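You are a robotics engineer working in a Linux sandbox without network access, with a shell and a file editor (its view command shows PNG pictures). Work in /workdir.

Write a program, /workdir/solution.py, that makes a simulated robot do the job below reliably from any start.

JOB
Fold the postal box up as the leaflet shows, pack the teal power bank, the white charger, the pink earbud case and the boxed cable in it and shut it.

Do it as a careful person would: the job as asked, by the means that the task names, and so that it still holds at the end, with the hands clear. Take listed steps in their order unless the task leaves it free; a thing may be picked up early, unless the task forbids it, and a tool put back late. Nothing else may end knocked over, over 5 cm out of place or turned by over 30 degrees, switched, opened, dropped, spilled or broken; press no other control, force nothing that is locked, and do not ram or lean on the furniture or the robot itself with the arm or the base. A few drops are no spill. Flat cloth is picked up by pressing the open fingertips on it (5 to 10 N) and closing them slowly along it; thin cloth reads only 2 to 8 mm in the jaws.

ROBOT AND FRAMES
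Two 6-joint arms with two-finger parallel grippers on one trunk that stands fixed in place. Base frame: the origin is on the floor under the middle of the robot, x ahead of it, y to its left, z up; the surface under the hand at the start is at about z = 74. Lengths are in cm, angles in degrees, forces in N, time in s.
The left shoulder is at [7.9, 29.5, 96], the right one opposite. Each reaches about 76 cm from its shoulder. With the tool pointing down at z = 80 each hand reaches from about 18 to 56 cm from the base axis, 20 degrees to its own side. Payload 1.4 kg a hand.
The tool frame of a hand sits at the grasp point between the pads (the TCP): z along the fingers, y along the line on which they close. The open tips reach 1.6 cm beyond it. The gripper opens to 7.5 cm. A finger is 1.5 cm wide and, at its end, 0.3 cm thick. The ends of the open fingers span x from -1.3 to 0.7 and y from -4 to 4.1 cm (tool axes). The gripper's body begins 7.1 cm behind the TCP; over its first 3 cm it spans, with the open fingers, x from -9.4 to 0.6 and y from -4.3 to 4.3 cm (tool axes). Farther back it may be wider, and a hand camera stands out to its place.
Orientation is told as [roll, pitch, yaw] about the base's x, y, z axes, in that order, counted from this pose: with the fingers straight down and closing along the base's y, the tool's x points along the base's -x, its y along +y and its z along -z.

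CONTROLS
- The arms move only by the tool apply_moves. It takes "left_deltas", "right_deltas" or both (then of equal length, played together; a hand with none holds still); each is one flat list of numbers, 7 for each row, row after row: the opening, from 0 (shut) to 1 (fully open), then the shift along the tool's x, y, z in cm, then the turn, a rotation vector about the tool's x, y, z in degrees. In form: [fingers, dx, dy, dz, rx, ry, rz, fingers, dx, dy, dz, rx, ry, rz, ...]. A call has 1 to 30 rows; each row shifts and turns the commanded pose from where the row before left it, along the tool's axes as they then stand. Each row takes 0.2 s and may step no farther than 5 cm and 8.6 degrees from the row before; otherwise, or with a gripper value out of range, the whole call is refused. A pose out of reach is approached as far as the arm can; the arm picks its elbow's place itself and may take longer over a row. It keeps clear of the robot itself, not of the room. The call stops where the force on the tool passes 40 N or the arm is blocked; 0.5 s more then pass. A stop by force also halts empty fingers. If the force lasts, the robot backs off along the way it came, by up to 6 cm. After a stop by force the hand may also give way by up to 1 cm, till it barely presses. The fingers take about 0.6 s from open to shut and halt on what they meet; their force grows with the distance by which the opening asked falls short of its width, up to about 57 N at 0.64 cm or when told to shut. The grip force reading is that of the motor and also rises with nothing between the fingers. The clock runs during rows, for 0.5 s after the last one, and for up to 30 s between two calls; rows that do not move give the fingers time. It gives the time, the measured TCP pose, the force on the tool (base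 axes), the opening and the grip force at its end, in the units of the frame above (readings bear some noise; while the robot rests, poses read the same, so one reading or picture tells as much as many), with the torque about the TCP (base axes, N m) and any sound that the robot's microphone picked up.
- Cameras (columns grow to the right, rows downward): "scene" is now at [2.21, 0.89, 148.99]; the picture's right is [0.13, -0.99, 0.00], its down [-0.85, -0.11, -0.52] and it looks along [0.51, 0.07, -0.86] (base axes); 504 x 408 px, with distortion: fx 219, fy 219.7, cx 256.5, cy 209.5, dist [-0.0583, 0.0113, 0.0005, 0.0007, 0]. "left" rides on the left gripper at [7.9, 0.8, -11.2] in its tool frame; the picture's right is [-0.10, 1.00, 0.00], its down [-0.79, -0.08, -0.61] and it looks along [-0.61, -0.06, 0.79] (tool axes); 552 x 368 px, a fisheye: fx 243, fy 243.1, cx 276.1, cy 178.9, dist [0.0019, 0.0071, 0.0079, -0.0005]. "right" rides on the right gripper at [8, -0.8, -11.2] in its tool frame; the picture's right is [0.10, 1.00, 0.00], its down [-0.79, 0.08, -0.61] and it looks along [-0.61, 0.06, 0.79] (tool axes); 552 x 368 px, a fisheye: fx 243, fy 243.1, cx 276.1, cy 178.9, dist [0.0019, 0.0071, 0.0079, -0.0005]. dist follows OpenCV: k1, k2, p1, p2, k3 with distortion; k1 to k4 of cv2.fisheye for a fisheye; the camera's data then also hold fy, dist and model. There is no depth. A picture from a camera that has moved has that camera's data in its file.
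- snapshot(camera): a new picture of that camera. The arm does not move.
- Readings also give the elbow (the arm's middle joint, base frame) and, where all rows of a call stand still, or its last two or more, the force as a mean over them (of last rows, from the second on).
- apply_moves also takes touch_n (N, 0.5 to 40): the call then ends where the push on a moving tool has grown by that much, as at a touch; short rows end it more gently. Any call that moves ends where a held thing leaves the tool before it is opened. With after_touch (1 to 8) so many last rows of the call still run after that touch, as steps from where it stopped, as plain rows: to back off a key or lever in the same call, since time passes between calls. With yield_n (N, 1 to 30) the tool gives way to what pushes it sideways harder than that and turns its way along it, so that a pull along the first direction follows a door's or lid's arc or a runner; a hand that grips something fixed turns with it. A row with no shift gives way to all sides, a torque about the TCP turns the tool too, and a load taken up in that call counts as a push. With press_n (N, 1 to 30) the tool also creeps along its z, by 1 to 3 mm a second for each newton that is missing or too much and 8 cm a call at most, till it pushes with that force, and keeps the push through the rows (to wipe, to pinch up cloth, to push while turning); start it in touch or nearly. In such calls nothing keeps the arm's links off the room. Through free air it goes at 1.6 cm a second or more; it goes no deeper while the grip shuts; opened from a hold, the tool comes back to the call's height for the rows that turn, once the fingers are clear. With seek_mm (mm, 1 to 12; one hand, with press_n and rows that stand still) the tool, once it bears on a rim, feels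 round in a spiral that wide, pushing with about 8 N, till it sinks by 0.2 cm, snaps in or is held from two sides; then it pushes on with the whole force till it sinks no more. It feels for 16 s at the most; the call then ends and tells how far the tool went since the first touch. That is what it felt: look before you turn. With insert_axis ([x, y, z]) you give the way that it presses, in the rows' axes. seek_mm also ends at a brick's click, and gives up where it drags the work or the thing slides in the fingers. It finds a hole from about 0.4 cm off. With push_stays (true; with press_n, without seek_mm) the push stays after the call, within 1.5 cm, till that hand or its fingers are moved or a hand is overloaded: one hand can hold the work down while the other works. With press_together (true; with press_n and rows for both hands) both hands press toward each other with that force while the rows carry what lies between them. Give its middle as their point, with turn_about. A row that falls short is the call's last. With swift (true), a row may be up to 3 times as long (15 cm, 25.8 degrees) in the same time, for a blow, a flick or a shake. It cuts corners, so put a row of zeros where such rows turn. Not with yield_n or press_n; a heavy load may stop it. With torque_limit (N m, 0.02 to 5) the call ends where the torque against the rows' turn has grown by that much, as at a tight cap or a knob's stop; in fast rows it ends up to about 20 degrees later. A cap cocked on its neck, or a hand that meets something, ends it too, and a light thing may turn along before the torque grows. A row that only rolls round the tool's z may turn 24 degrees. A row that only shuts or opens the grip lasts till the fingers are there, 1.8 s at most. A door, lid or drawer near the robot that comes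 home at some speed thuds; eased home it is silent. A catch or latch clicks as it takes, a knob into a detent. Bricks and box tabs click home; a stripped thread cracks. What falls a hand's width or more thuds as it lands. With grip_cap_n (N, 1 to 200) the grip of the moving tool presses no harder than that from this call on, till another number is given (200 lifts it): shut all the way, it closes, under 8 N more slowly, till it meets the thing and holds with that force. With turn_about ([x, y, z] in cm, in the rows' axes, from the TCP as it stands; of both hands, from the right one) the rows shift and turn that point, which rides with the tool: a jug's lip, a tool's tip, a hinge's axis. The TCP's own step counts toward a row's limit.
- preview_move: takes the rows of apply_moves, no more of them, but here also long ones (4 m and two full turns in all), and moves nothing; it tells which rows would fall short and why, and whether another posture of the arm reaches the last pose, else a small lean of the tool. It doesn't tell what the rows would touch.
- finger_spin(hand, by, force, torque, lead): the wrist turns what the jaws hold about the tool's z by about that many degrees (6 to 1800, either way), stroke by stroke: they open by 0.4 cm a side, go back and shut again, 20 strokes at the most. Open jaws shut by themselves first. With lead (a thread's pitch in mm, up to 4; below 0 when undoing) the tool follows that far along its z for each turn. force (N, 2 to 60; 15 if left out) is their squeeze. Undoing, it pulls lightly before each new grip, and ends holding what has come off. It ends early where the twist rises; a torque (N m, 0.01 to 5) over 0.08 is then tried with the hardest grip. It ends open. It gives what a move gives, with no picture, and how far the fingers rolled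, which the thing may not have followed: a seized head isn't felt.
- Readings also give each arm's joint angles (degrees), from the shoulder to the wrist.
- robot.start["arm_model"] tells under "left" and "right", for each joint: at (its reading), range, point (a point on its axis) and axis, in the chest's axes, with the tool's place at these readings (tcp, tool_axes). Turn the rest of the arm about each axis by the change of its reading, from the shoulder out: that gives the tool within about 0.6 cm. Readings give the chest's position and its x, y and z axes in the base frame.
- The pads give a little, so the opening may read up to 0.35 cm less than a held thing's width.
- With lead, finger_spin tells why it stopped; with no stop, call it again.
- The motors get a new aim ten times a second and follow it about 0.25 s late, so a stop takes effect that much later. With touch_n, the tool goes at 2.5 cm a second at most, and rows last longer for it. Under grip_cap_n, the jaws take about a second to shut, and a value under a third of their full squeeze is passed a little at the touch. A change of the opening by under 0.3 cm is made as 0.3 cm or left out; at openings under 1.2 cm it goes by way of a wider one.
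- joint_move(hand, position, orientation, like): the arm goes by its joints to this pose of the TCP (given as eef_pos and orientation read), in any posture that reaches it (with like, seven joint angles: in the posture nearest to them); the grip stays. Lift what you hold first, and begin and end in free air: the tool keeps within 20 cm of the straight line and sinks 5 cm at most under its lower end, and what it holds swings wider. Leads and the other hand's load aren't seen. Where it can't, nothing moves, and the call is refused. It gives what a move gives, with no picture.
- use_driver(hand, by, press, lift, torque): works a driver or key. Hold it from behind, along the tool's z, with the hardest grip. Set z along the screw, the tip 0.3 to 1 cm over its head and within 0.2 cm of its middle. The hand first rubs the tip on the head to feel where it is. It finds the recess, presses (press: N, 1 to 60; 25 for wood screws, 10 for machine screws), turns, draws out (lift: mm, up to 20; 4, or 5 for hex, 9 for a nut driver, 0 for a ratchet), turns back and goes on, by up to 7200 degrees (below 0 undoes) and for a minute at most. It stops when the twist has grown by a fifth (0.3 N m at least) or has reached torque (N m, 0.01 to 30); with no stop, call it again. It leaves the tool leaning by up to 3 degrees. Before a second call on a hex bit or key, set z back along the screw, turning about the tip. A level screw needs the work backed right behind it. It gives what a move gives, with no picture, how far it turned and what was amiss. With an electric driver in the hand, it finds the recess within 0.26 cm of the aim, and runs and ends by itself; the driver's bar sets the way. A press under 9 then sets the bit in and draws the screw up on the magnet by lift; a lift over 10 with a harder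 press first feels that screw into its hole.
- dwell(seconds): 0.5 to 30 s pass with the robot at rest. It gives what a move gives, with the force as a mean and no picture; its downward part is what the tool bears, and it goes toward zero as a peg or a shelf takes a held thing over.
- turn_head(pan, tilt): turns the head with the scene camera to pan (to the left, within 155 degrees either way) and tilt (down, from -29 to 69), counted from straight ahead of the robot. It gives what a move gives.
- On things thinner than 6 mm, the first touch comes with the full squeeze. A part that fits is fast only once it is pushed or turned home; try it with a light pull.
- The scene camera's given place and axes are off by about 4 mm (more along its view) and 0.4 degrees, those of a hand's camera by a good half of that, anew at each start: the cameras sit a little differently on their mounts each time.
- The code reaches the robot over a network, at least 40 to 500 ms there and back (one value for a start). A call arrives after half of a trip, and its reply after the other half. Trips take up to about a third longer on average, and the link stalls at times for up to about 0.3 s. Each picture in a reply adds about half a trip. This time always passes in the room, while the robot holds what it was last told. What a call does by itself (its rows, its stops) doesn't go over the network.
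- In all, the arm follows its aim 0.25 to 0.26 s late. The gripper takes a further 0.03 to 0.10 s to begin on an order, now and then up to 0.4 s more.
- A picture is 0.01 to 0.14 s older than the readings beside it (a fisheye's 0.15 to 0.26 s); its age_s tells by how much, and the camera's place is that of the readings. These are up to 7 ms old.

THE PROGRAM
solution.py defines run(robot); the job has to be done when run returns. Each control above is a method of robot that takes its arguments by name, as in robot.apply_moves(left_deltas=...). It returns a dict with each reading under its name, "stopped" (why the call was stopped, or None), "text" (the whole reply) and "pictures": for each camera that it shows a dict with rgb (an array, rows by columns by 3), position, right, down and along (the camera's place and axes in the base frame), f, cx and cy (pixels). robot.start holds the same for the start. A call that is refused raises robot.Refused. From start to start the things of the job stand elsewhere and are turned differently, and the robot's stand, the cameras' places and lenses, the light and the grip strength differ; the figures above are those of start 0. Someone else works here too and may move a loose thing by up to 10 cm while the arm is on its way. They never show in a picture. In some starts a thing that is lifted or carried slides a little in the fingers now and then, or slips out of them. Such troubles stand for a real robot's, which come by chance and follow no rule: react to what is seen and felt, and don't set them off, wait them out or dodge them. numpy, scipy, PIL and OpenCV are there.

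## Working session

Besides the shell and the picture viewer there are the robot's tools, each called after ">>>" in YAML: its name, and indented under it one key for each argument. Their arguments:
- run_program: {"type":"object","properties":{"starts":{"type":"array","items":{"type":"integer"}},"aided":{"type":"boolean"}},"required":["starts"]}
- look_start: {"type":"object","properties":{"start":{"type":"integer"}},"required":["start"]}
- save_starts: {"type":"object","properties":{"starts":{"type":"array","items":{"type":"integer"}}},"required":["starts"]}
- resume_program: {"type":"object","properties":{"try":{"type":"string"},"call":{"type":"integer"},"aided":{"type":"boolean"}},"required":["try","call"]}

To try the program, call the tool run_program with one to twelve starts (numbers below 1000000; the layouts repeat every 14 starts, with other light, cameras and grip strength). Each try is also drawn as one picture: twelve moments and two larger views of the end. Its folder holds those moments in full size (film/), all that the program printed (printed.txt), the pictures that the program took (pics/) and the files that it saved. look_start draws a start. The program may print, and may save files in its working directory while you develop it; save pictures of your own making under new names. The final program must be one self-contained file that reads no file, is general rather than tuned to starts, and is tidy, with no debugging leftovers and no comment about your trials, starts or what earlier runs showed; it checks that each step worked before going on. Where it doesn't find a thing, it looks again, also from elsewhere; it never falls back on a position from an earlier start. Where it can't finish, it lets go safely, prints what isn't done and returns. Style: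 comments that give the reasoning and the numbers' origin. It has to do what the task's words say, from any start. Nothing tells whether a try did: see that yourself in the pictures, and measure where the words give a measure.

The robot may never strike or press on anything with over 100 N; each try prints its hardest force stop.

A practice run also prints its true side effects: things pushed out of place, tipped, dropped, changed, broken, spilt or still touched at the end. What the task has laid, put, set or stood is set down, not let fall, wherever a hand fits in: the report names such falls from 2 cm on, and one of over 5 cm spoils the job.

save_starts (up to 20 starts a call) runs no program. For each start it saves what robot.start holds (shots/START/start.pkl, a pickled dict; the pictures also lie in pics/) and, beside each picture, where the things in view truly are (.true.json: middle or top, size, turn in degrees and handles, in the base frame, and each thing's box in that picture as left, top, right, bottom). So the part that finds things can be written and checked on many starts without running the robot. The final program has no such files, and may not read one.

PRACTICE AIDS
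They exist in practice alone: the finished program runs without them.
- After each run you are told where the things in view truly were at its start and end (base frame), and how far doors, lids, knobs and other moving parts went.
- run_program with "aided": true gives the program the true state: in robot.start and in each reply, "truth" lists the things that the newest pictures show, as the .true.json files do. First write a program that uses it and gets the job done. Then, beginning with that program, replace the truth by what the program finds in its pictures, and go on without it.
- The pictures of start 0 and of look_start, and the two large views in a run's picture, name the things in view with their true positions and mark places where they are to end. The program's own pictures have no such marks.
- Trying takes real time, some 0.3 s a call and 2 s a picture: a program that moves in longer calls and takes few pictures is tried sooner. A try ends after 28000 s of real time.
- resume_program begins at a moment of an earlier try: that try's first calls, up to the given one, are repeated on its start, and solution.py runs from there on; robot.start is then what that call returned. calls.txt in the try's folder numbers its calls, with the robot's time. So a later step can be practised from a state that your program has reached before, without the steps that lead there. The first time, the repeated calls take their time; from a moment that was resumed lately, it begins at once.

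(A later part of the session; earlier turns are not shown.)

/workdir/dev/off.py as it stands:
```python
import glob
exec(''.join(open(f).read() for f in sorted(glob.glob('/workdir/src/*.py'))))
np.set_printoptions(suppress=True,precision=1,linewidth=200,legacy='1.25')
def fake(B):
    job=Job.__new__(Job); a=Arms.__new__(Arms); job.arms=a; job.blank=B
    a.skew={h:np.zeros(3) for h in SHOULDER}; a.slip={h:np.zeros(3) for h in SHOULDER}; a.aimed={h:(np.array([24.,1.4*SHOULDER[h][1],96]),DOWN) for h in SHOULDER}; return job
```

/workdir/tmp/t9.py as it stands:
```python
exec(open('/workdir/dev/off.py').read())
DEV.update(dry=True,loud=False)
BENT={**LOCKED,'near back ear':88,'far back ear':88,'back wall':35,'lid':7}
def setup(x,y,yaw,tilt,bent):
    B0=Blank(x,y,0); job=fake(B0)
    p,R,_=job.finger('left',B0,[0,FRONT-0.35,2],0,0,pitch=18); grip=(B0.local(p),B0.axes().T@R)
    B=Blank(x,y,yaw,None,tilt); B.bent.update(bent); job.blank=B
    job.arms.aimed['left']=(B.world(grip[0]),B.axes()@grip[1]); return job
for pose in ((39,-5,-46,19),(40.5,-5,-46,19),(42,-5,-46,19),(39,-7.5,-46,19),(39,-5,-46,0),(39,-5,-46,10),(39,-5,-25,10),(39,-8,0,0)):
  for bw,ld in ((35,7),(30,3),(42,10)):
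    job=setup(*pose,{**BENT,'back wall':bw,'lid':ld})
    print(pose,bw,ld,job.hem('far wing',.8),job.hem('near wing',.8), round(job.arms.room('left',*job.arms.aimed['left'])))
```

```bash
cd /workdir; cat src/m_fold.py
```

```text
    # ------------------------------------------------------------ the front wall

    def finger(self, hand, blank, point, lean, opening, which=0, force=(0, 0, 0), pitch=0.):
        """A pose with the jaws along the box and the fingers leaning toward its front by `lean`,
        such that a fingertip (`which`: -1 the back one, 1 the front one) is at a point of the box."""
        R = blank.axes() @ straddle(Y, 1, lean, -pitch)
        tip = blank.world(point)
        return (*pushing(hand, tip - R @ [0, which * opening / 2, TIP], R, tip, blank.axes() @ force), opening)

    def bring(self, x, y, yaw):
        stage(self, 'bring')  #D
        x, y = self.spot(x, y, yaw)
        self.inspect('near side')
        for _ in range(3):
            if np.hypot(x - self.blank.x, y - self.blank.y) < 1.5 and abs(yaw - self.blank.yaw) < 3:
                return
            self.place(x, y, yaw)
            self.inspect('near side')
            brief('p')  #D

    def at_front(self, ahead, z, lean, opening, press=0, which=-1):
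        """The left hand, leaning away from the box, with a fingertip `ahead` of the front wall's foot."""
        return self.finger('left', self.blank, [-1.8, FRONT + ahead, z], -lean, opening, which, (0, 0, -press), 14)

    def face_front(self, angle):
        """The right hand holds the near side at `angle`, and the left one looks at the front."""
        self.bring(40, -14, 1)
        grip = self.take_side(lean=28, v=-4)
        self.arms.move({'right': [grip(self.blank, -0.2, angle=angle)]}, step=1.5)
        self.blank.bent['near side'] = angle
        self.arms.travel('left', *self.at_front(8, 10, 30, SPAN), self.clearance())
        self.align({'near side': 5})
        return grip

    def push_ear(self, name, peak):
        """The left hand's shut fingers push a front ear round its crease to `peak` degrees."""
        blank, side, start = self.blank, np.sign(PANELS[name][1][0]), self.blank.bent[name]

        def at(angle, rise=0.):
            F, t = Blank(blank.x, blank.y, blank.yaw, {**blank.bent, name: angle}).frames()[name]
            # the fingertips' middle is 0.65 cm from the corner of them that leads
            return self.finger('left', blank, blank.local(F @ [side * 11.9, 12.1, -0.65] + t) + rise * Z, -38, 0, pitch=19 * side)

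        self.arms.move({'left': [at(start - 34, 5)]})
        self.arms.move({'left': [at(angle) for angle in np.linspace(start - 34, peak - 10, 9)]}, step=2)
        self.arms.settle('left', *at(peak))
        state(self, 'pushed')  #D
        self.arms.move({'left': [at(peak - 30), at(peak - 60), at(peak - 60, 5), self.at_front(8, 10, 30, SPAN)]}, step=3)
        self.blank.bent[name] = max(start, springs_back_to(peak))
        self.align({name: 15})

    def fold_front_ears(self):
        """The ears are to stay at about 68 degrees. With less they catch on the rising wall; with
        much more they don't lean on it, and its inner half would sweep them into the box."""
        grip = self.face_front(86.)
        stage(self, 'front ears')  #D
        for name in ('near front ear', 'far front ear'):
            for peak in (130, 140, 150, None):
                if self.blank.bent[name] >= 62:
                    break
                if peak is None:
                    raise Trouble(f'the {name} does not stay in')
                self.push_ear(name, peak)
                brief(f"{self.blank.bent[name]:.0f}/{tell(name, PANELS[name][0])}")  #D
        # that has spread the far side a little, which would lift its ear into the wall's way
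        path = [(13.3, 7.5), (13.3, 3.6), (10.1, 3.6), (13, 3.6), (13, 7.5)]
        self.arms.move({'left': [self.finger('left', self.blank, [u, 6, z], -35, 0, pitch=25) for u, z in path]}, step=2)
        state(self, 'nudged')  #D
        self.release_side(grip)
        self.blank.bent['near side'] = 78.
        self.park('left')

    def get_under_front(self, grip, reach, opening):
        """The right hand lifts the blank till the left one has a fingertip under the front wall."""
        rise = np.interp(self.blank.bent['front wall'], [0, 17], [4.5, 0])
        self.arms.move({'right': [grip(self.blank, rise)], 'left': [self.at_front(13, 9, 55, opening)]}, step=2)
        lag = self.arms.settle('left', *self.at_front(12.5, 2, 60, opening, which=1))
        p, R, _ = self.at_front(reach, 1.3, 60, opening, which=1)
        self.arms.move({'left': [(p + lag, R, opening)]}, step=1)
        state(self, 'under')  #D
        # while its side leans outward, an ear's tip stands high enough for the wall to push it in
        self.arms.move({'right': [grip(self.blank, 0), grip(self.blank, -0.2, angle=78)]}, step=1.5)

    def raise_front(self, grip):
        """As a loose slot round the inner wall, the left jaws keep the wall's three panels in
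        line while they swing it up."""
        def slot(angle, radius=7., opening=0.9):
            return self.at_front(radius * cos(angle), CARD / 2 + radius * sin(angle), 90 - angle, opening, which=0)

        self.get_under_front(grip, 7.9, 5)
        self.arms.move({'left': [slot(30)]}, still=3)
        self.arms.move({'left': [slot(angle) for angle in range(40, 91, 10)]}, step=1, still=2)
        state(self, 'up')  #D
        self.arms.move({'right': [grip(self.blank, -0.2, angle=90)]}, step=1.5)
        self.arms.move({'left': [slot(80), slot(70), slot(62), slot(58, 9, 3.5), slot(55, 13, 3.5), self.at_front(9, 10, 40, SPAN)]}, step=1.5)
        self.blank.bent.update({'front wall': 40., 'near side': 90.})
        self.align({'front wall': 15, 'wall top': 4, 'inner wall': 4, 'near side': 5, 'far side': 4})
        state(self, 'looked')  #D
        if self.blank.bent['front wall'] < 28:
            raise Trouble('the front wall has stayed down')

    def hook_front(self):
        """One fingertip stands the wall up against the ears and leans its inner half over them. It
        bears near the edge, for the sake of leverage, and the other finger keeps clear."""
        at = self.at_front
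        self.arms.move({'left': [at(12, 7, 58, 2.8)]})
        self.arms.settle('left', *at(11.5, 3.6, 58, 2.8))
        path = [at(8.8 * cos(a), 8.8 * sin(a), lean, 2.8) for a, lean in ((24, 58), (42, 58), (55, 53), (70, 48))]
        self.arms.move({'left': path + [at(1.5, 9.1, 45, 3.5)]}, step=1)
        turns = ((0, 45, 4.1), (20, 45, 4.7), (40, 40, 5.3), (60, 30, 5.3), (75, 20, 5.3))
        self.arms.move({'left': [at(-4.35 * sin(a), HIGH + 0.1 + 4.3 * cos(a), lean, wide) for a, lean, wide in turns]}, step=0.7)
        for step in ((-4.35, 5.1, 10, 5., 6), (-4.2, 4.1, 5, 4.6, 8), (-4.1, 3.1, 2, 4.6, 8), (-3.8, 2.2, 2, 4.2, 6)):
            self.arms.move({'left': [at(*step)]}, step=0.6)

    def stand_front(self, grip):
        """A wall that was rolled before is hooked already: stand it up between wide jaws."""
        at = self.at_front
        if self.blank.bent['front wall'] < 28:
            self.get_under_front(grip, 3.5, SPAN)
        else:
            self.arms.move({'left': [at(11, 3, 50, SPAN, which=1), at(5, 1.8, 50, SPAN, which=1)]}, step=1.5)
        self.arms.move({'left': [at(2.3, 2.6, 45, SPAN, which=1)]}, step=1)
        self.arms.move({'right': [grip(self.blank, -0.2, angle=90)]}, step=1.5)
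        self.arms.move({'left': [at(0, 3, 45, SPAN, which=1), at(0, 3, 45, 4.2, which=1), at(-2.4, 5.4, 35, 3.3, 3)]}, step=0.7)

    def seat_tabs(self):
        """With the left jaws astride the rolled wall, bring its tabs into the floor's slots. A hard
        pinch carries them there. The jaws then ease to about 16 N and slide down the wall, so that
        their friction draws its inner half down till the tabs click."""
        at = self.at_front
        self.arms.clicks = 0
        for z, lean in ((1.3, 2), (2.3, -3), (2.3, 2), (2.3, -5)):
            self.arms.move({'left': [at(-0.4, z, lean + 1, 0, which=0)]}, step=0.2, still=4)
            state(self, 'pinched')  #D
            width = float(self.arms.get('left', 'gripper_width'))
            if not self.has_front():
                break
            self.arms.move({'left': [at(-0.4, z, lean, width - 0.15, 10, 0)]}, step=0.2, still=2)
            for down, push in ((0.4, 20), (0.7, 27)):
                if not self.arms.clicks:
                    self.arms.move({'left': [at(-0.4, z - down, lean, width - 0.15, push, 0)]}, step=0.2, still=2)
                    state(self, f'slid {self.arms.clicks}')  #D
            self.arms.move({'left': [at(-0.4, z - 0.2, lean, width + 0.2, 0, 0)]}, step=0.3, still=2)
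            if self.arms.clicks:
                break
            self.arms.move({'left': [at(-0.6, 2.3, 2, 1.7, which=0)]}, step=0.5, still=1)
        self.arms.shift('left', 0, 4.5, still=2)
        self.arms.move({'left': [at(-0.4, 7, 2, 4.5, which=0), at(0, 9, 8, SPAN, which=0)]}, step=2)

    def roll_front(self):
        """The left hand rolls the wall's inner half over the ears, pinches the two halves together
        and draws the tabs into the floor, while the right hand holds the near side upright."""
        grip, bent = self.face_front(80.), self.blank.bent
        stage(self, 'front')  #D
        self.states = [{}, LOCKED, *UNLOCKED]
        if bent['wall top'] + bent['inner wall'] > 70:
            self.stand_front(grip)
        else:
            if bent['front wall'] < 28:
                self.raise_front(grip)
            self.arms.move({'right': [grip(self.blank, -0.2, angle=90)]}, step=1.5)
            self.hook_front()
        state(self, 'hooked')  #D
        # The inner finger now bears close to the creases, where an ear can't act as a fulcrum,
        # and follows the inner half down while the outer finger backs the wall.
        for step in ((-1.8, 4., 8, 2.3, 8), (-1.65, 2.6, 2, 2.1, 4), (-1.5, 1.3, 0, 1.9, 2)):
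            self.arms.move({'left': [self.at_front(*step)]}, step=0.6)
            state(self, 'down')  #D
        self.seat_tabs()
        state(self, 'let go')  #D
        self.release_side(grip)
        self.align({'front wall': 5, 'wall top': 7, 'inner wall': 7, 'near side': 4, 'far side': 4}, [LOCKED, *UNLOCKED])
        self.arms.move({'left': [self.at_front(8, 10, 30, SPAN)]})
        brief('clicks', self.arms.clicks, f"{self.blank.bent['front wall']:.0f}/" + tell('front wall', 'wall top', 'inner wall'))  #D

    def fold_front(self):
        for _ in range(DEV.get('rolls', 3)):
            self.roll_front()
            if self.blank.bent['front wall'] > 85 and self.blank.bent['inner wall'] > 85:
                self.blank.bent.update(LOCKED)
                self.states = [{}]
                return
            self.park('left')
        raise Trouble('the front wall does not lock')

    # ------------------------------------------------------------ carrying the box

    def take_front(self, u, pitch, height):
        """The left hand pinches the rolled wall, to steady and to carry the box."""
        def at(z, opening):
            return self.finger('left', self.blank, [u, FRONT - 0.35, z], 0, opening, pitch=pitch)

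        self.arms.travel('left', *self.at_front(7, 10, 30, SPAN))
        self.look('left')
        self.arms.move({'left': [at(7, 3.5)]})
        self.arms.move({'left': [at(height, 3.5)]}, step=1.5)
        self.arms.move({'left': [at(height, 0)]}, still=3)
        if not self.has_front():
            raise Trouble('the left hand has missed the front wall')
        p, R, _ = at(height, 0)
        self.taken, self.grip, self.held = (u, pitch, height), (self.blank.local(p), self.blank.axes().T @ R), self.blank

    def has_front(self):
        """Whether the left jaws hold the wall, which is three layers of card thick."""
        return 0.3 < self.arms.get('left', 'gripper_width') < 1.4

    def release_front(self):
        if self.held:
            if self.held.tilt:
                self.carry(self.held.x, self.held.y, self.held.yaw)
            self.blank = Blank(self.held.x, self.held.y, self.held.yaw, self.blank.bent)
            self.taken = self.held = None
            self.arms.shift('left', 0, 3., still=2)
            self.arms.shift('left', 6 * Z, step=2)

    def carried(self, blank, rise=0.):
        """The pose in which the left hand, which has the front wall, holds the box as `blank`."""
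        return blank.world(self.grip[0]) + rise * Z, blank.axes() @ self.grip[1], 0

    def carry(self, x, y, yaw, tilt=0.):
        """Move, turn and tip the box by its front wall."""
        goal = Blank(x, y, yaw, self.blank.bent, tilt)
        self.arms.move({'left': [self.carried(self.held, 0.4), self.carried(goal, 0.4), self.carried(goal)]}, step=1.5, angle=3, still=2)
        self.blank = self.held = goal

    def present(self, way, x, y, yaw, tilt=0.):
        """Have the left hand hold the box this `way`, at a place where the right one can work on it."""
        place = (*self.spot(x, y, yaw), yaw, tilt)
        if self.taken != way or not self.has_front():
            self.park('right')
            self.release_front()
            self.take_front(*way)
        away = np.abs(np.subtract(place, (self.held.x, self.held.y, self.held.yaw, self.held.tilt))).max()
        if away > 4:
            self.park('right')
        if away > 1:
            self.carry(*place)
        if not self.has_front():
            raise Trouble('the box has slipped from the left hand')

    def fold_in(self, name, enough, peak, presented=None, gap=None, steady=None):
        """Fold a flap till it stays at `enough` degrees: by twisting it to `peak` and, if it has
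        a `gap`, by hemming it."""
        stage(self, name)  #D
        for _ in range(5):
            if self.blank.bent[name] >= enough:
                return
            if presented:
                self.present(*presented)
            if gap is None or self.blank.bent[name] < 36:
                self.twist(name, peak, steady)
                peak += 10 * (self.blank.bent[name] > 20)
            else:
                self.hem(name, gap)
                gap = max(gap - 0.35, 0)
            brief(f"{self.blank.bent[name]:.0f}/{tell(name, *[PANELS[name][0]] * ('front' in name))}")  #D
        if self.blank.bent[name] < enough:
            raise Trouble(f'the {name} does not stay in')

    # ------------------------------------------------------------ the back wall and the lid

    def behind(self, blank, angle, lean=45., opening=0., radius=18.):
        """The right hand with its front fingertip on a circle round the back wall's foot."""
        return self.finger('right', blank, [0, BACK - radius * cos(angle), radius * sin(angle)], lean, opening, 1, pitch=26)

    def raise_back(self):
        """The left hand tips the box so that the lid rises off the table; the right one gets
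        under it and pushes the back wall upright. The finger keeps its distance from the hinge,
        for it would catch in the tuck flap's crease and buckle the lid if it slid."""
        stage(self, 'back')  #D
        self.present(MIDDLE, 41, -12, 0)
        self.look_at_lid()
        blank, held = Blank(self.blank.x, self.blank.y, self.blank.yaw), self.held
        self.arms.travel('right', *self.behind(blank, 10, 55, radius=27.5), self.clearance())
        self.arms.move({'left': [self.carried(Blank(held.x, held.y, held.yaw, tilt=12))]}, angle=3, still=2)
        self.arms.move({'right': [self.behind(blank, 3, 55, radius=radius) for radius in (27.5, 22.5)]}, step=1.5)
        lidstate(self, 'under')  #D
        self.arms.move({'left': [self.carried(held)], 'right': [self.behind(blank, 15, 55, radius=22.7)]}, step=1.5, angle=3)
        arc = [self.behind(blank, angle, np.interp(angle, [45, 80], [55, 45]), radius=22.7) for angle in range(28, 109, 10)]
        self.arms.move({'right': arc}, step=2, still=2)
        lidstate(self, 'up')  #D
        self.arms.move({'right': arc[::-1] + [self.behind(blank, 25, 55, radius=26)]}, step=2.5)
        self.blank.bent.update({'back wall': 35., 'lid': 7.})
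        self.look_at_lid()
        brief(f"{self.blank.bent['back wall']:.0f},{self.blank.bent['lid']:.0f}/{tell('back wall', 'lid')}")  #D

    def look_at_lid(self):
        """Look at the open lid and the box from behind and above."""
        p, R, _ = self.finger('right', self.blank, [0, -22, 0], 0, SPAN)
        self.arms.travel('right', *self.arms.raised('right', p, R, self.clearance() + 2), SPAN, self.clearance())
        self.look('right', {'back wall': 12, 'lid': 5})

    def slope(self):
        """How steeply the lid's end stands over the back wall's foot, seen from behind."""
        back, lid = self.blank.bent['back wall'], self.blank.bent['lid']
        return back + np.degrees(np.arctan2(16.3 * sin(lid), 4.8 + 16.3 * cos(lid)))

    def ajar(self):
        """The lid's slope over the box."""
        return 180 - self.blank.bent['back wall'] - self.blank.bent['lid']

    def on_lid(self, slope, push=0., brace=0.):
        """The right hand's open jaws astride the lid's hinge, one fingertip on the lid. From a slope
        of 35 degrees down the other one is on the back wall, 3.4 cm up, and keeps it upright."""
        along, lean, ahead = (np.interp(slope, [0, 35], ends) for ends in ((7.15, 6.35), (13, 45), (0.5, 0.2)))
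        point = [0, BACK + ahead + along * cos(slope) - 0.14 * sin(slope), HIGH + along * sin(slope) + 0.14]
        return self.finger('right', self.blank, point, lean, SPAN, 1, (0, brace, -push), np.interp(slope, [30, 70], [0, 20]))

    def swing_lid(self):
        """The right hand swings the lid over, against the left one as a stop."""
        blank = self.blank
        self.arms.travel('left', *self.finger('left', blank, [0, 12, 9], -35, SPAN))
        self.align()
        self.arms.move({'left': [self.finger('left', blank, point, -55, 0) for point in ([0, 12, 5], [0, 9.4, 3])]}, step=2)
        if blank.bent['lid'] < 32:
            low = np.clip(self.slope() - 20, 5, 60)
            arc = [self.behind(blank, a, np.interp(a, [30, 60], [55, 45]), SPAN * (a > 50)) for a in np.linspace(low, 100, 9)]
            arc = [self.behind(blank, low, 55, radius=27), *arc, self.on_lid(72), self.on_lid(55)]
        else:
            # A lid that was shut before would come down while the back wall still leans, with its
            # wings on the ears. So it is pushed right beside its hinge till the wall stands.
            arc = [self.behind(blank, a, 55, 3.3, radius) for a, radius in ((35, 11), (50, 6.4), (70, 6.4), (90, 6.4), (106, 6.4))]
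            arc += [self.finger('right', blank, [0, BACK, 3.4], 55, SPAN, -1, pitch=20)]
        self.arms.travel('right', *arc[0], self.clearance())
        self.arms.move({'right': arc[1:] + [self.on_lid(37)]}, step=1.5)
        lidstate(self, 'over')  #D
        self.arms.move({'left': [self.finger('left', blank, point, lean, 0) for point, lean in (([0, 13, 4], -55), ([0, 15, 9], -35))]}, step=2)

    def tuck_in(self):
        """The left hand's shut fingers, whose backs taper by 12 degrees, make an upright paddle
        just above the front wall. It presses the tuck flap flat against the lid's end, so that the
        flap hangs straight down and enters behind the wall when the right hand lowers the lid."""
        def paddle(v, push=0., lag=0.):
            p, R, _ = self.finger('left', self.blank, [0, v + 0.3, 6.1], -15, 0, force=(0, -push, 0), pitch=16)
            return p + lag, R, 0

        sag = self.arms.settle('right', *self.on_lid(18)) * Z
        self.arms.move({'left': [paddle(13)]}, step=2)
        self.blank.bent.update({'back wall': 90., 'lid': 72., 'tuck': 52.})
        self.align({'back wall': 3, 'lid': 8, 'tuck': 14})
        lidstate(self, 'low')  #D
        if self.ajar() > 34:
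            raise Trouble('the lid does not come down')
        lag = self.arms.settle('left', *paddle(12))
        # the lid rises at first, so that the flap's edge needn't slide on the paddle
        for slope, v, push in ((18, 10, 0), (21, 8.3, 2), (23, 6.4, 3.5), (17, 6.9, 3.5), (12, 7.3, 3), (7, 7.6, 1)):
            p, R, opening = self.on_lid(slope, 3 * (slope < 20) * (push > 0), 0.7 * push)
            self.arms.move({'left': [paddle(v, push, lag)], 'right': [(p + sag, R, opening)]}, step=0.5, still=2 * (slope == 23))
            lidstate(self, slope)  #D
        self.arms.move({'left': [paddle(11, 0, lag)]}, step=0.8)

    def check_lid(self):
        """Measure how far the lid stands open."""
        p, R, _ = self.finger('left', self.blank, [0, 16, 9], -35, 0)
        self.arms.move({'left': [(p, R, None), (p, R, SPAN)]}, step=2)
        self.blank.bent.update({'back wall': 88., 'lid': 86., 'tuck': 80.})
        self.look('left', {'back wall': 4, 'lid': 14, 'tuck': 25})
        lidstate(self, 'check')  #D
        brief(f"ajar {self.ajar():.0f}/{tell('back wall', 'lid', 'tuck')}")  #D
        return self.ajar()

    def shut(self):
        """The lid has no catch. It is shut if it stays down when the finger on it is lifted."""
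        stage(self, 'shut')  #D
        if self.ajar() > 20:
            self.set_down()
            self.park('left')
            self.look_at_lid()
            if self.slope() < 20:
                self.raise_back()
                self.set_down()
                self.look_at_lid()
            self.states = [{}, SHUT, *SPRUNG]
            self.swing_lid()
        else:
            self.arms.travel('left', *self.finger('left', self.blank, [0, 16, 9], -35, SPAN))
            self.arms.travel('right', *self.on_lid(60))
            self.arms.move({'right': [self.on_lid(37)]}, step=1.5)
        for _ in range(5):
            if self.ajar() > 10:
                self.tuck_in()
            self.arms.move({'right': [self.on_lid(4), self.on_lid(-2, 15)]}, step=0.4, still=3)
            lidstate(self, 'pressed')  #D
            self.arms.move({'right': [self.on_lid(2), self.on_lid(20)]}, step=0.8)
            if self.check_lid() < 3.5:
                break
        self.arms.move({'right': [self.on_lid(37), self.on_lid(70), self.behind(self.blank, 75, 45, SPAN, 14)]}, step=1.5)
        if self.check_lid() > 3.5:
            raise Trouble('the lid does not stay shut')
```

```bash
cd /workdir; cat src/p_pack.py src/t_run.py src/y_dev.py
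```

```text
    # ------------------------------------------------------------ packing

    def support(self, point):
        """The height of what a thing at this place lies on."""
        if abs(self.blank.local(point)[:2]).max() < 9:
            return TABLE + CARD
        return TABLE + TRAY * (cv2.pointPolygonTest(np.float32(self.tray), np.float32(point[:2]), True) > -1)

    def find(self, view, name, near):
        """A thing's place and heading, or None. One that has slipped from the fingers may stand
        on its side; the narrow ones fit under the lid that way too."""
        length, width, height, _ = shape = ITEMS[name][0]
        quality, *place = find_item(view, name, shape, near, self.support)
        ITEMLOG[:] = [round(float(quality), 2)]  #D
        if 0 < quality < 0.5 and width < 4.5:
            better, *other = find_item(view, name, (length, height, width, 0.), near, self.support)
            ITEMLOG.append(round(float(better), 2))  #D
            if better > quality + 0.1:
                quality, place, shape = better, other, (length, height, width, 0.)
        if quality < (0.33 if view.tool is None else 0.5):
            return None
        self.shapes[name] = shape
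        return place

    def over(self, foot, heading, rise, pitch=20):
        """The left hand with its jaws across a heading and its fingertips `rise` cm above where
        they grip a thing. The wedge-shaped fingers fit between the walls best when pitched."""
        R = about(Z, heading - 180) @ about(-Y, pitch) @ DOWN
        return foot + (0.55 + rise) * Z - TIP * R[:, 2], R

    def handy(self, foot, heading):
        """How much room the arm has for gripping at a place, and the better of the two headings."""
        return max((min(self.arms.room('left', *self.over(foot, way, rise)) for rise in (0, HOVER)), way) for way in (heading, heading + 180))

    def packed(self, name, foot, heading):
        """Whether a thing lies in the box, clear of where the wings and the tuck flap come down."""
        length, width, _, cut = self.shapes[name]
        corners = np.array([(a * (length - cut), b * (width - cut), 0) for a in (-0.5, 0.5) for b in (-0.5, 0.5)])
        u, v, _ = self.blank.local(foot + corners @ about(Z, heading).T).T
        return abs(u).max() < 8.5 and -8.4 < v.min() and v.max() < 7.3

    def take_stock(self):
        """Where the things are that aren't packed yet. Looks into the box, then over the tray and,
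        while something is missing, from elsewhere."""
        def note(view, near):
            for name in ITEMS:
                places[name] = places.get(name) or self.find(view, name, near)
                itemnote(self, name, places[name], view)  #D

        places, middle = {}, self.blank.world([0, 0, 0])
        pose = self.over(self.blank.world([-4, 0, 0]), self.blank.yaw + 180, 0, 10)
        self.arms.travel('left', *self.arms.raised('left', *pose, 15), SPAN, 12)
        note(self.look('left'), [middle[:2]])
        centre, sides, angle = cv2.minAreaRect(np.float32(self.tray))
        tray, across = np.array([*centre, TABLE]), angle + 90 * (sides[0] > sides[1])
        everywhere = np.vstack([self.tray[::5], np.linspace(tray, middle, 5)[:, :2]])
        for spot in (tray, (tray + middle) / 2, tray + 10 * Y, None):
            if all(places.values()):
                break
            if spot is None:
                self.park('left')
            else:
                spot = spot + 4 * unit((SHOULDER['left'] - spot) * [1, 1, 0])
                pose = self.over(spot, self.handy(spot, across)[1], 0)
                self.arms.travel('left', *self.arms.raised('left', *pose, 14), SPAN, 12)
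            note(self.arms.view('scene' if spot is None else 'left'), everywhere)
        return {name: place for name, place in places.items() if place is None or not self.packed(name, *place)}

    def home_in(self, name, place, pose_for):
        """Bring the left hand over a thing, and look till it lies where it is expected: it may
        have been moved meanwhile. Gives its place, or None if it has gone."""
        for _ in range(4):
            pose = pose_for(*place)
            if pose is None:
                return None
            self.arms.travel('left', *pose, HOVER)
            view = self.arms.view('left')
            was, place = place[0], self.find(view, name, [place[0][:2]])
            itemnote(self, name, place, view)  #D
            if place is None or np.linalg.norm(place[0] - was) < 1.2:
                return place
        return None

    def draw_nearer(self, name, place):
        """Hook a leaning finger over a thing's far top edge and slide it toward the shoulder."""
        def room(p, R):
            # the gripper's body rides low, so it has to pass the box as the thing comes nearer
            way = [p + 3 * Z, p, p + 8 * unit((SHOULDER['left'] - p) * [1, 1, 0])]
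            apart = distance.cdist(self.blank.rims()[0], np.vstack([balls('left', q, R) for q in way])) - np.tile(BALLS[:, 4], 3)
            return min(8, *(self.arms.ease('left', q, R) for q in way)) + 2 * min(apart.min() - 1, 0)

        def hooked(foot, heading):
            length, width, height, _ = self.shapes[name]
            out, depth = max(((about(Z, heading + a)[:, 0], width if a % 180 else length) for a in range(0, 360, 90)),
                             key=lambda way: way[0] @ (foot - SHOULDER['left']))
            hook = foot + (height - 0.6) * Z + (depth / 2 + 1.2) * out
            poses = [(hook - TIP * R[:, 2], R) for lean in (50, 57, 64) for side in (1, -1) for R in [straddle(out, side, lean)]]
            return max(poses, key=lambda pose: room(*pose)) + (out,)

        place = self.home_in(name, place, lambda *place: (hooked(*place)[0] + 3 * Z, hooked(*place)[1], 0))
        if place is None:
            return
        p, R, out = hooked(*place)
        # a grip from above reaches about 52 cm from the shoulder
        far = np.clip(np.linalg.norm((place[0] - SHOULDER['left'])[:2]) - 46, 3, 16)
        lag = self.arms.settle('left', p + 2 * Z, R, 0)
        path = [(*pushing('left', p - d * out + lag, R, p - d * out + TIP * R[:, 2], -9 * Z), 0) for d in np.linspace(0, far, 5)]
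        self.arms.move({'left': [(p + lag, R, 0)] + path}, step=0.8)
        self.arms.move({'left': [(p - (far - 1) * out + 5 * Z, R, 0)]}, step=2)
        brief('hook')  #D

    def has(self, name):
        return abs(self.arms.get('left', 'gripper_width') - self.shapes[name][1] + 0.15) < 0.6

    def pick(self, name, place):
        """Grip a thing across its width and lift it. Gives whether the hand has it."""
        def above(foot, heading):
            room, heading = self.handy(foot, heading)
            return (*self.over(foot, heading, HOVER), SPAN) if room > 3 else None

        place = self.home_in(name, place, above)
        if place is None:
            return False
        foot, heading = place[0], self.handy(*place)[1]
        opening = min(SPAN, self.shapes[name][1] + (1.4 if self.support(foot) == TABLE + CARD else 2.2))
        lag = self.arms.settle('left', *self.over(foot, heading, 3), opening)
        p, R = self.over(foot, heading, 0)
        self.arms.move({'left': [(p + lag, R, opening)]}, step=0.8, touch_n=14)
        if self.arms.true('left')[0][2] < p[2] + 0.9:
            self.arms.shift('left', 0, 0, still=6, grip_cap_n=SQUEEZE)
        if not self.has(name):
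            self.open_and_rise(opening)
            return False
        self.arms.shift('left', 3 * Z, step=1.5, holding=True)
        return self.has(name)

    def open_and_rise(self, opening):
        self.arms.shift('left', 0, opening, still=3)
        self.arms.shift('left', HOVER * Z, step=1.5)
        self.arms.shift('left', 0, SPAN, grip_cap_n=200)

    def stow(self, name):
        """Set the thing in the left hand down at its place in the box."""
        u, v, facing = ITEMS[name][1]
        heading = self.handy(self.blank.world([u, v, CARD]), facing + self.blank.yaw)[1]
        self.arms.travel('left', *self.over(self.blank.world([u, v, CARD]), heading, HOVER + 1), 0, HOVER + 1.8, holding=True)
        if self.has(name):
            self.look('left')
            # if it has slid in the fingers and meets a wall, try nearer to the middle
            for share in (1, 0.7, 0.4):
                slot = self.blank.world([share * u, share * v, CARD])
                lag = self.arms.settle('left', *self.over(slot, heading, HOVER), 0, holding=True)
                p, R = self.over(slot, heading, -0.1)
                self.arms.move({'left': [(p + lag, R, 0)]}, step=0.8, touch_n=12, holding=True)
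                if self.arms.true('left')[0][2] < p[2] + 2.6 or not self.has(name):
                    break
        self.open_and_rise(self.shapes[name][1] + 0.8)

    def pack(self):
        """Near things go first, which clears the way for sliding the far ones within reach."""
        self.park('right')
        for _ in range(16):
            self.set_down()
            stage(self, 'stock')  #D
            places = self.take_stock()
            if not places:
                return
            found = [name for name in places if places[name]]
            if not found:
                raise Trouble(f'the {next(iter(places))} is not to be seen')
            name = min(found, key=lambda name: np.linalg.norm(places[name][0] - SHOULDER['left']))
            brief(name[:4])  #D
            if self.handy(*places[name])[0] < 5:
                self.draw_nearer(name, places[name])
            elif self.pick(name, places[name]):
                self.stow(name)
                brief('in')  #D
            else:
                self.arms.shift('left', 0, SPAN, grip_cap_n=200)
        raise Trouble('the things do not get into the box')

    # ------------------------------------------------------------ the whole job

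    def fold_sides(self):
        for name in ('near side', 'far side'):
            if self.blank.bent[name] < 72:
                self.crease(name)

    def fold_back_ears(self):
        """An ear under 83 degrees would jam the rising back wall."""
        self.fold_in('far back ear', 84, 100, (ASIDE, 41, -13, -2), gap=1.15)
        self.fold_in('near back ear', 84, 100, (MIDDLE, 41, -12, 0), gap=1.15)

    def fold_back(self):
        for _ in range(3):
            self.raise_back()
            if self.slope() > 25:
                return
        raise Trouble('the back wall does not stay up')

    def fold_lid_flaps(self):
        """The wings are creased nearly square, to slide in beside the walls. The tuck flap is
        creased only halfway, because its spring is all that keeps the lid shut."""
        for name in ('far wing', 'near wing'):
            self.fold_in(name, 77, 176, (MIDDLE, 39, -5, -46, 14), steady=TAUT)
            if self.blank.bent[name] < 86:
                self.present(MIDDLE, 39, -5, -46, 14)
                self.twist(name, 180, TAUT)
                brief(f"{self.blank.bent[name]:.0f}/{tell(name)}")  #D
        self.fold_in('tuck', 38, 100, (MIDDLE, 39, -8, 0))

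    def set_down(self):
        """Leave the box where the left hand reaches all of its floor."""
        away = np.subtract(self.spot(39, -6, 0), (self.blank.x, self.blank.y))
        if self.held or abs(away).max() > 2.2 or abs(self.blank.yaw) > 6:
            self.present(self.taken or SHALLOW, 39, -6, 0)
            self.release_front()

    def let_go(self):
        """Set down what the hands hold, and take them away."""
        if self.arms.opening['right'] < 3:
            self.arms.shift('right', 0, 3.5, still=3)
        self.arms.shift('right', 4 * Z, step=1.5)
        self.park('right')
        self.release_front()
        self.arms.shift('left', 3 * Z, step=1.5, grip_cap_n=200)
        self.park('left')


def run(robot):
    """Work through the leaflet. After a setback the hands let go, the box is found afresh and
    the step is taken up again from what is then seen."""
    job = Job(robot)
    steps = [(job.fold_sides, 'the sides are not folded up'), (job.fold_front_ears, 'the front ears are not turned in'),
             (job.fold_front, 'the front wall is not locked'), (job.fold_back_ears, 'the back ears are not turned in'),
             (job.fold_back, 'the back wall is not raised'), (job.fold_lid_flaps, "the lid's flaps are not folded"),
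             (job.pack, 'the things are not all packed'), (job.shut, 'the lid is not shut')]
    job, steps = devsteps(robot, job, steps)  #D
    for _ in range(6):
        try:
            if not DEV.pop('skip survey', 0):  #D
                job.survey()  #U
            while steps:
                steps[0][0]()
                steps.pop(0)
            job.park('left', 'right')
            finale(job)  #D
            print('The box is folded, packed and shut.')
            return
        except (Trouble, robot.Refused) as trouble:
            print('Setback:', trouble)
            setback(job, trouble)  #D
            job.let_go()
    print('Not done:', '; '.join(undone for _, undone in steps))

np.set_printoptions(suppress=True, linewidth=200)
TRUTH = {}; DEV = {'n': 0, 'draw': True, 'quiet': False}
CALL = 0; LAST = [None]; ITEMLOG = []
def log(*a):
    a = [x.round(1) if isinstance(x, np.ndarray) else x for x in a]
    if DEV.get('loud', True): print(*a)
    with open('detail.txt', 'a') as f: print(*a, file=f)
def quietly(*a):
    with open('detail.txt', 'a') as f: print(*a, file=f)
def brief(*a):
    if not DEV.get('loud', True): print(*a, end=' ', flush=True)
def stage(job, name):
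    savestate(job)
    log(f'== {name} call {job.robot.calls}'); brief(f"\n[{''.join(w[0] for w in name.split()) if ' ' in name else name}@{job.robot.calls}]")
def tname(n):
    return {'tuck': 'lid flap', 'floor': ''}.get(n, n.replace('near', 'right').replace('far', 'left').replace('wing', 'lid wing'))
def tell(*names):
    return ','.join(f"{TRUTH[tname(n)]['now']:.0f}" + '?' * (TRUTH[tname(n)]['call'] < DEV['spy'].calls - 3) if tname(n) in TRUTH else '?' for n in names)
def tall(tag=''):
    b = TRUTH.get('postal box')
    log('  ', tag, b and (b['centre'], round(b['yaw'] % 360 - 180), b['tilt']), {n: round(TRUTH[tname(n)]['now']) for n in PANELS if tname(n) in TRUTH and abs(TRUTH[tname(n)]['now']) > 1})
class Spy:
    def __init__(s, r): s.r = r; s.start = r.start; s.Refused = r.Refused; s.calls = 0; s.take(r.start); DEV['spy'] = s
    def take(s, rd):
        tr = rd.get('truth') or []
        new = {t['name'].replace('postal box ', ''): t for t in (tr['things'] if isinstance(tr, dict) else tr)}
        for t in new.values(): t['call'] = getattr(s, 'calls', 0)
        TRUTH.update(new)
        if 'lid' in new and 'back wall' not in new and 'postal box' in TRUTH:
            b = TRUTH['postal box']; B = true_blank(); q = (np.array(new['lid']['centre']) - b['centre']) @ B.R; l = new['lid']['now']
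            TRUTH['back wall'] = dict(now=np.degrees(np.arctan2(q[2], BACK - q[1]) - np.arctan2(8.15 * sin(l), 4.81 + 8.15 * cos(l))), call=new['lid']['call'])
        for l in rd.get('text', '').split('\n'):
            if 'sound' in l or 'click' in l or 'thud' in l: log('   HEARD', l[:100])
        return rd
    def __getattr__(s, k):
        def f(**kw):
            s.calls += 1
            if s.calls > DEV.get('maxcalls', 9999): brief('MAXCALLS'); raise SystemExit
            return s.take(getattr(s.r, k)(**kw))
        return f
def drawn(view, blank):
    im = view.rgb[:, :, ::-1].astype(np.uint8).copy()
    m = Marks(view, blank); miss, sure = m.match(3)
    for q, d, f, o in zip(m.uv, miss, sure, m.outer):
        cv2.circle(im, (int(round(q[0])), int(round(q[1]))), 1, (255, 0, 255) if np.isnan(f) else ((0, 255, 0) if o else (255, 255, 0)) if f > 0.4 and abs(d) < 2 else (0, 0, 255), -1)
    return im
def seen(cam, view, fit, guess, doubt):
    import pickle
    DEV['n'] += 1; b = TRUTH.get('postal box'); blank = fit.blank; now = DEV['spy'].calls
    fresh = {n: TRUTH[tname(n)]['now'] for n in PANELS if tname(n) in TRUTH and TRUTH[tname(n)]['call'] >= now - 1}
    err = (np.array([blank.x, blank.y, blank.yaw]) - [(t := true_blank()).x, t.y, t.yaw]).round(1) if b and b['call'] >= now - 1 else np.zeros(3)
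    off = [f'{n} {blank.bent[n]:.0f}/{fresh[n]:.0f}' for n in fresh if abs(blank.bent[n] - fresh[n]) > 5 or doubt.get(n, 0) > 7]
    log(f"  v{DEV['n']} {cam[0]} c{now} {fit.share:.2f} at {blank.x:.1f},{blank.y:.1f},{blank.yaw:.0f}" + (f' t{blank.tilt:.0f}' if blank.tilt else '') + f" err{err}", *([view.skew.round(1), view.slip.round(1)] if view.tool else []), *off)
    if fit.share < 0.62 or abs(err[:2]).max() > 2: brief(f"<v{DEV['n']} {fit.share:.2f} {abs(err[:2]).max():.1f}>")
    if DEV['draw']:
        cv2.imwrite(f"v{DEV['n']:03d}.jpg", drawn(view, blank))
        as_dict = lambda B: dict(x=B.x, y=B.y, yaw=B.yaw, bent=dict(B.bent), tilt=B.tilt)
        pickle.dump(dict(picture=small(view.picture), cam=cam, call=now, who=callers(), tool=view.tool, opening=view.opening, skew=view.skew, slip=view.slip, mount=view.mount, limbs=view.limbs,
                         blank=as_dict(blank), guess=as_dict(guess), doubt=doubt, start=fit.start, share=fit.share, truth=fresh, box=b), open(f"v{DEV['n']:03d}.pkl", 'wb'))
def itemnote(job, name, place, view):
    import pickle
    t = TRUTH.get(name)
    if place is not None and ITEMLOG == ['old']: return
    (log if place else quietly)('   item', name[:5], ITEMLOG, *([place[0].round(1), round(place[1])] if place else ['NO']), *([t['centre'], round(t['yaw'] + 90), t['tilt'] or ''] if t else []))
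    ITEMLOG[:] = ['old']
    if DEV.get('lastview') is not view:
        DEV['lastview'] = view; DEV['n'] += 1
        pickle.dump(dict(picture=small(view.picture), tool=view.tool, opening=view.opening, skew=view.skew, slip=view.slip, mount=view.mount, limbs=view.limbs, tag=name, truth=dict(TRUTH)), open(f"i{DEV['n']:03d}.pkl", 'wb'))
MOMENTS = []
def devsteps(robot, job, steps):
    global CALL, STATES
    DEV.update(OPTIONS)
    if MOMENTS:
        _, CALL, first, state = min(MOMENTS, key=lambda m: abs(m[0] - robot.start['clock'])); STATES = [state]
        if first: DEV['first'] = first
    names = [f.__name__ for f, _ in steps]
    if CALL: DEV['skip survey'] = not DEV.get('survey'); DEV['maxcalls'] += CALL
    job = resumed(robot, call=CALL) if CALL else Job(Spy(robot))
    keep = names[names.index(DEV.get('first', names[0])):names.index(DEV.get('last', names[-1])) + 1]
    return job, [(getattr(job, n), u) for n, (_, u) in zip(names, steps) if n in keep]
def setback(job, trouble):
    log('SETBACK', trouble, job.robot.calls); DEV['setbacks'] = DEV.get('setbacks', 0) + 1
    if DEV['setbacks'] > DEV.get('maxsetbacks', 1): finale(job); raise SystemExit
def finale(job):
    job.robot.snapshot(camera='scene')
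    if TRUTH: print('END', job.robot.calls, tell('front wall', 'back wall', 'lid', 'tuck', 'near wing', 'far wing'))
def from_truth(job):
    for c in ('scene', 'left', 'right'): job.robot.snapshot(camera=c)
    b = TRUTH['postal box']
    job.blank = true_blank(); job.blank.bent = ({n: TRUTH[tname(n)]['now'] if tname(n) in TRUTH else 0. for n in PANELS})

NOTE = []
def note(foot):
    a, h = foot.arms, foot.hand
    if DEV.get('steps'): a.robot.snapshot(camera=h)
    NOTE.append(f"r{foot.roll:.0f}:{tell(*DEV['flap'].split(',')) if DEV.get('steps') else ''} S{foot.squeeze():.0f} w{a.get(h, 'gripper_width'):.1f}" + (f" N{foot.felt():.0f}" if abs(foot.felt() - foot.push) > 4 else ''))
def peek(job):
    job.robot.snapshot(camera='right'); job.robot.snapshot(camera='scene')
def cheat(job):
    job.robot.snapshot(camera='right'); job.robot.snapshot(camera='scene')
    for n in PANELS:
        if tname(n) in TRUTH: job.blank.bent[n] = TRUTH[tname(n)]['now']

def stopnote(t):
    import inspect
    if 'as much as' in t: return log('   touch')
    who = '<'.join(f.function for f in inspect.stack()[2:5])
    t = t.replace('out of reach, approached as far as the arm can', 'OOR').replace('(1 is at the shoulder)', '').replace('the force on the tool passed its limit at', 'force').split('(the readings')[0]
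    log('   STOP', who + ' ' + t[:110]); brief('STOP', who.split('<')[0], t.split('the arm ')[-1].replace('would meet the ', '')[:22] if 'OOR' in t else t[-28:]); DEV['stops'] = DEV.get('stops', 0) + 1
    if DEV['stops'] > DEV.get('maxstops', 2): log(*NOTE); raise SystemExit

def resumed(robot, run=None, call=None):
    job = Job(Spy(robot)); from_truth(job); DEV.update(quiet=True)
    job.robot.calls += call
    d = [d for d in STATES if d['calls'] <= call][-1]
    job.edge, job.tray = d['edge'], np.array(d['tray']); a = job.arms
    if len(job.tray) < 10:
        corners = np.array([[32.8, 17.8], [63.3, 8.3], [67.5, 21.6], [37, 31.2]]); job.tray = np.linspace(corners, np.roll(corners, -1, axis=0), 30, axis=1).reshape(-1, 2)
    for h in SHOULDER: a.skew[h], a.slip[h], a.mounts[h] = np.array(d['skew'][h]), np.array(d['slip'][h]), [np.array(m) for m in d['mount'][h]]
    job.blank.bent = {**d['bent']}
    if DEV.get('cheat', True): cheat(job)
    for h in SHOULDER: a.lessons[h] = [(a.skew[h], a.slip[h])] if a.skew[h].any() else []
    if d.get('taken'):
        job.taken, job.grip, job.held = tuple(d['taken']), tuple(np.array(g) for g in d['grip']), Blank(*d['held'][:3], None, d['held'][3]); a.opening['left'] = 0.
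    return job
def savestate(job):
    import json; a = job.arms
    if job.edge is None: return
    with open('states.txt', 'a') as f: print(json.dumps(dict(calls=job.robot.calls, taken=job.taken, grip=job.held and [g.round(4).tolist() for g in job.grip], held=job.held and [float(v) for v in (job.held.x, job.held.y, job.held.yaw, job.held.tilt)], edge=float(job.edge), tray=job.tray.round(1).tolist(), bent={k: round(float(v)) for k, v in job.blank.bent.items()},
        skew={h: a.skew[h].round(2).tolist() for h in SHOULDER}, slip={h: a.slip[h].round(2).tolist() for h in SHOULDER}, mount={h: [np.median(a.mounts[h], axis=0).round(2).tolist()] if a.mounts[h] else [] for h in SHOULDER})), file=f)
def state(job, tag=''):
    if not DEV.get('states'): return
    job.robot.snapshot(camera='left'); job.robot.snapshot(camera='right'); a = job.arms
    p, R = a.true('left'); t = job.blank.local(p + R @ [0, -a.get('left', 'gripper_width') / 2, TIP]) - [0, 8.64, 0]
    log(tag, tell('front wall', 'wall top', 'inner wall'), tabat(), '|', tell('near side', 'far side'), '|', tell('near front ear', 'far front ear'), t[1:].round(1), a.get('left', 'ft_force').round(), f"w{a.get('left', 'gripper_width'):.1f} g{a.get('left', 'grip_force'):.0f}", *([TRUTH['postal box']['centre'][:2], TRUTH['postal box']['tilt']] if DEV.get('box') != (str(TRUTH['postal box']['centre'][:2]), TRUTH['postal box']['tilt']) else []))
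    DEV['box'] = str(TRUTH['postal box']['centre'][:2]), TRUTH['postal box']['tilt']

def lidstate(job, tag=''):
    if not DEV.get('lids'): return
    for c in ('scene', 'left', 'right'): job.robot.snapshot(camera=c)
    b = TRUTH['postal box']; a = job.arms
    log(tag, tell('back wall', 'lid', 'tuck'), '|', tell('near wing', 'far wing'), '|', tell('near back ear', 'far back ear'), a.get('right', 'ft_force').round(), a.get('left', 'ft_force').round(), b['centre'][:2], round(b['yaw'] % 360 - 180), b['tilt'] or '')
def small(p):
    return {**p, 'rgb': cv2.imencode('.png', np.asarray(p['rgb'], np.uint8))[1]}
def callers():
    import inspect
    return [f.function for f in inspect.stack()[2:7]]

def tabat():
    f, a, b = (TRUTH[n]['now'] for n in ('front wall', 'wall top', 'inner wall'))
    return f"tab {4.8 * cos(f) + .68 * cos(f + a) + 4.83 * cos(f + a + b):.2f}" if a + b > 150 else ''

def true_blank(B=None):
    b = TRUTH['postal box']; yaw = b['yaw'] % 360 - 180; tilt = float(b['tilt']) if b['tilt'] > 2.5 else 0.
    c = np.array(b['centre']) - Blank(0, 0, yaw, None, tilt).world([0, 0, CARD / 2])
    return Blank(c[0], c[1], yaw, B and B.bent, tilt)
```

```bash
cd /workdir; cat tmp/ti.py; cat dev/rv.py; cat dev/showi.py; cat tmp/t10.py; cat runs/111_start43/detail.txt | head -30
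```

```text
exec(open('/workdir/dev/off.py').read())
import pickle,sys
for f in sorted(glob.glob(sys.argv[1])):
    d=pickle.load(open(f,'rb')); pic={**d['picture'],'rgb':cv2.imdecode(d['picture']['rgb'],1)}
    v=View(pic,[],d['limbs'],d['tool'],d['opening'],d['skew'],d['slip'],d['mount'])
    t=d['truth'].get('white charger')
    if not t: continue
    c=np.array(t['centre']); sup=74.+(0.7 if abs(c[2]-75.7)<.05 or c[2]>76.2 else .27 if c[2]<75.5 else 0)
    L,W,H,cut=ITEMS['white charger'][0]
    r=[find_item(v,'white charger',s,[c[:2]],lambda p:sup) for s in ((L,W,H,cut),(L,H,W,0))]
    if r[0][0]>0: print(f[-17:],d['tool'] is not None,c,round(t['yaw']+90),t['tilt'],*[f"{q[0]:.2f} {(q[1]-c)[:2]} {q[2]%180:.0f}" for q in r])
# rv.py FILTER every : refits recorded views from their recorded guesses; VAR picks a source variant
import os,sys,glob
src=''.join(open(f).read() for f in sorted(glob.glob('/workdir/src/*.py')))
if os.environ.get('VAR'): exec(open(os.environ['VAR']).read())
exec(src); exec(open('/workdir/dev/data.py').read()); np.set_printoptions(suppress=True,precision=1,linewidth=200,legacy='1.25')
pat,flt,every=sys.argv[1],sys.argv[2],int(sys.argv[3]); E=[];k=0;S=[]
for f in sorted(glob.glob(pat)):
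    r=pickle.load(open(f,'rb'))
    if r['cam']=='scene' or not eval(flt): continue
    k+=1
    if k%every: continue
    r=load(f); g=r['guess']; s=r['start']; t=r['truth']
    v=View(r['picture'],[],r['limbs'],r['tool'],r['opening'],s[4:7],s[7:10],r['mount'])
    F=Fit(v,Blank(g['x'],g['y'],g['yaw'],g['bent'],g['tilt']),r['doubt']); S.append(F.share)
    for n in r['doubt']:
        if r['doubt'][n]>7 and n in t:
            E.append(F.blank.bent[n]-t[n])
            if abs(E[-1])>6: print(f[9:-4],n,f"{F.blank.bent[n]:.0f}/{t[n]:.0f} was {r['blank']['bent'][n]:.0f};",end=' ')
print(); print(len(E),'median',np.median(E).round(1),'mean abs',np.mean(np.abs(E)).round(1),'share',np.mean(S).round(3))
import sys,pickle,glob,cv2,numpy as np
sys.path.insert(0,'/workdir/dev'); from sheet import sheet
ims=[]
for f in sys.argv[3:]:
    d=pickle.load(open(f,'rb')); im=cv2.imdecode(d['picture']['rgb'],1)[:,:,::-1].copy(); cv2.putText(im,f[-8:-4]+' '+str(d.get('tag',d.get('who',''))),(4,14),0,0.55,(0,255,255),1); ims.append(im)
sheet(ims,'/workdir/tmp/o.png',int(sys.argv[1]),float(sys.argv[2]))
exec(open('/workdir/tmp/t9.py').read().split('for pose in')[0])
import itertools
for pose,st in (((39,-5,-46,13),48),((41,-7,-46,13),48),((39,-5,-46,10),48),((39,-5,-46,10),52),((39,-5,-46,7),52),((39,-5,-50,10),50)):
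  for bw,ld in ((30,3),(42,10)):
   for sk in ((3,-3,-2.5),(-3,3,2.5)):
    job=setup(*pose,{**BENT,'back wall':bw,'lid':ld}); job.arms.skew['right']=np.array(sk,float)
    out=[]
    for name in ('far wing','near wing'):
      s=np.sign(PANELS[name][1][0])
      for lean in (10,18,26,34):
        PINCHES[name]=((s*11.8,-26.6),(0,1),3.96,[(1,lean)])
        r=job.twist(name,174,{'back wall':st,'lid':4}); out.append(f'{r[0]}/{r[2]}' if r[2]>0 else '-')
      out.append('|')
    print(pose,st,bw,ld,sk[0],*out)
  v1 s c4 0.79 at 35.1,-5.7,16 err[-0.   0.9 -0.4]
  v2 r c7 0.00 at 35.1,-5.7,16 err[-0.   0.9 -0.4] [0. 0. 0.] [0. 0. 0.]
SETBACK the box does not look as it should 7
  v3 s c15 0.80 at 35.1,-5.7,16 err[-0.   0.9 -0.4]
  v4 r c18 0.00 at 35.1,-5.7,16 err[-0.   0.9 -0.4] [0. 0. 0.] [0. 0. 0.]
SETBACK the box does not look as it should 18
  v5 s c26 0.80 at 35.1,-5.7,16 err[-0.   0.9 -0.4]
  v6 r c29 0.00 at 35.1,-5.7,16 err[-0.   0.9 -0.4] [0. 0. 0.] [0. 0. 0.]
SETBACK the box does not look as it should 29
```

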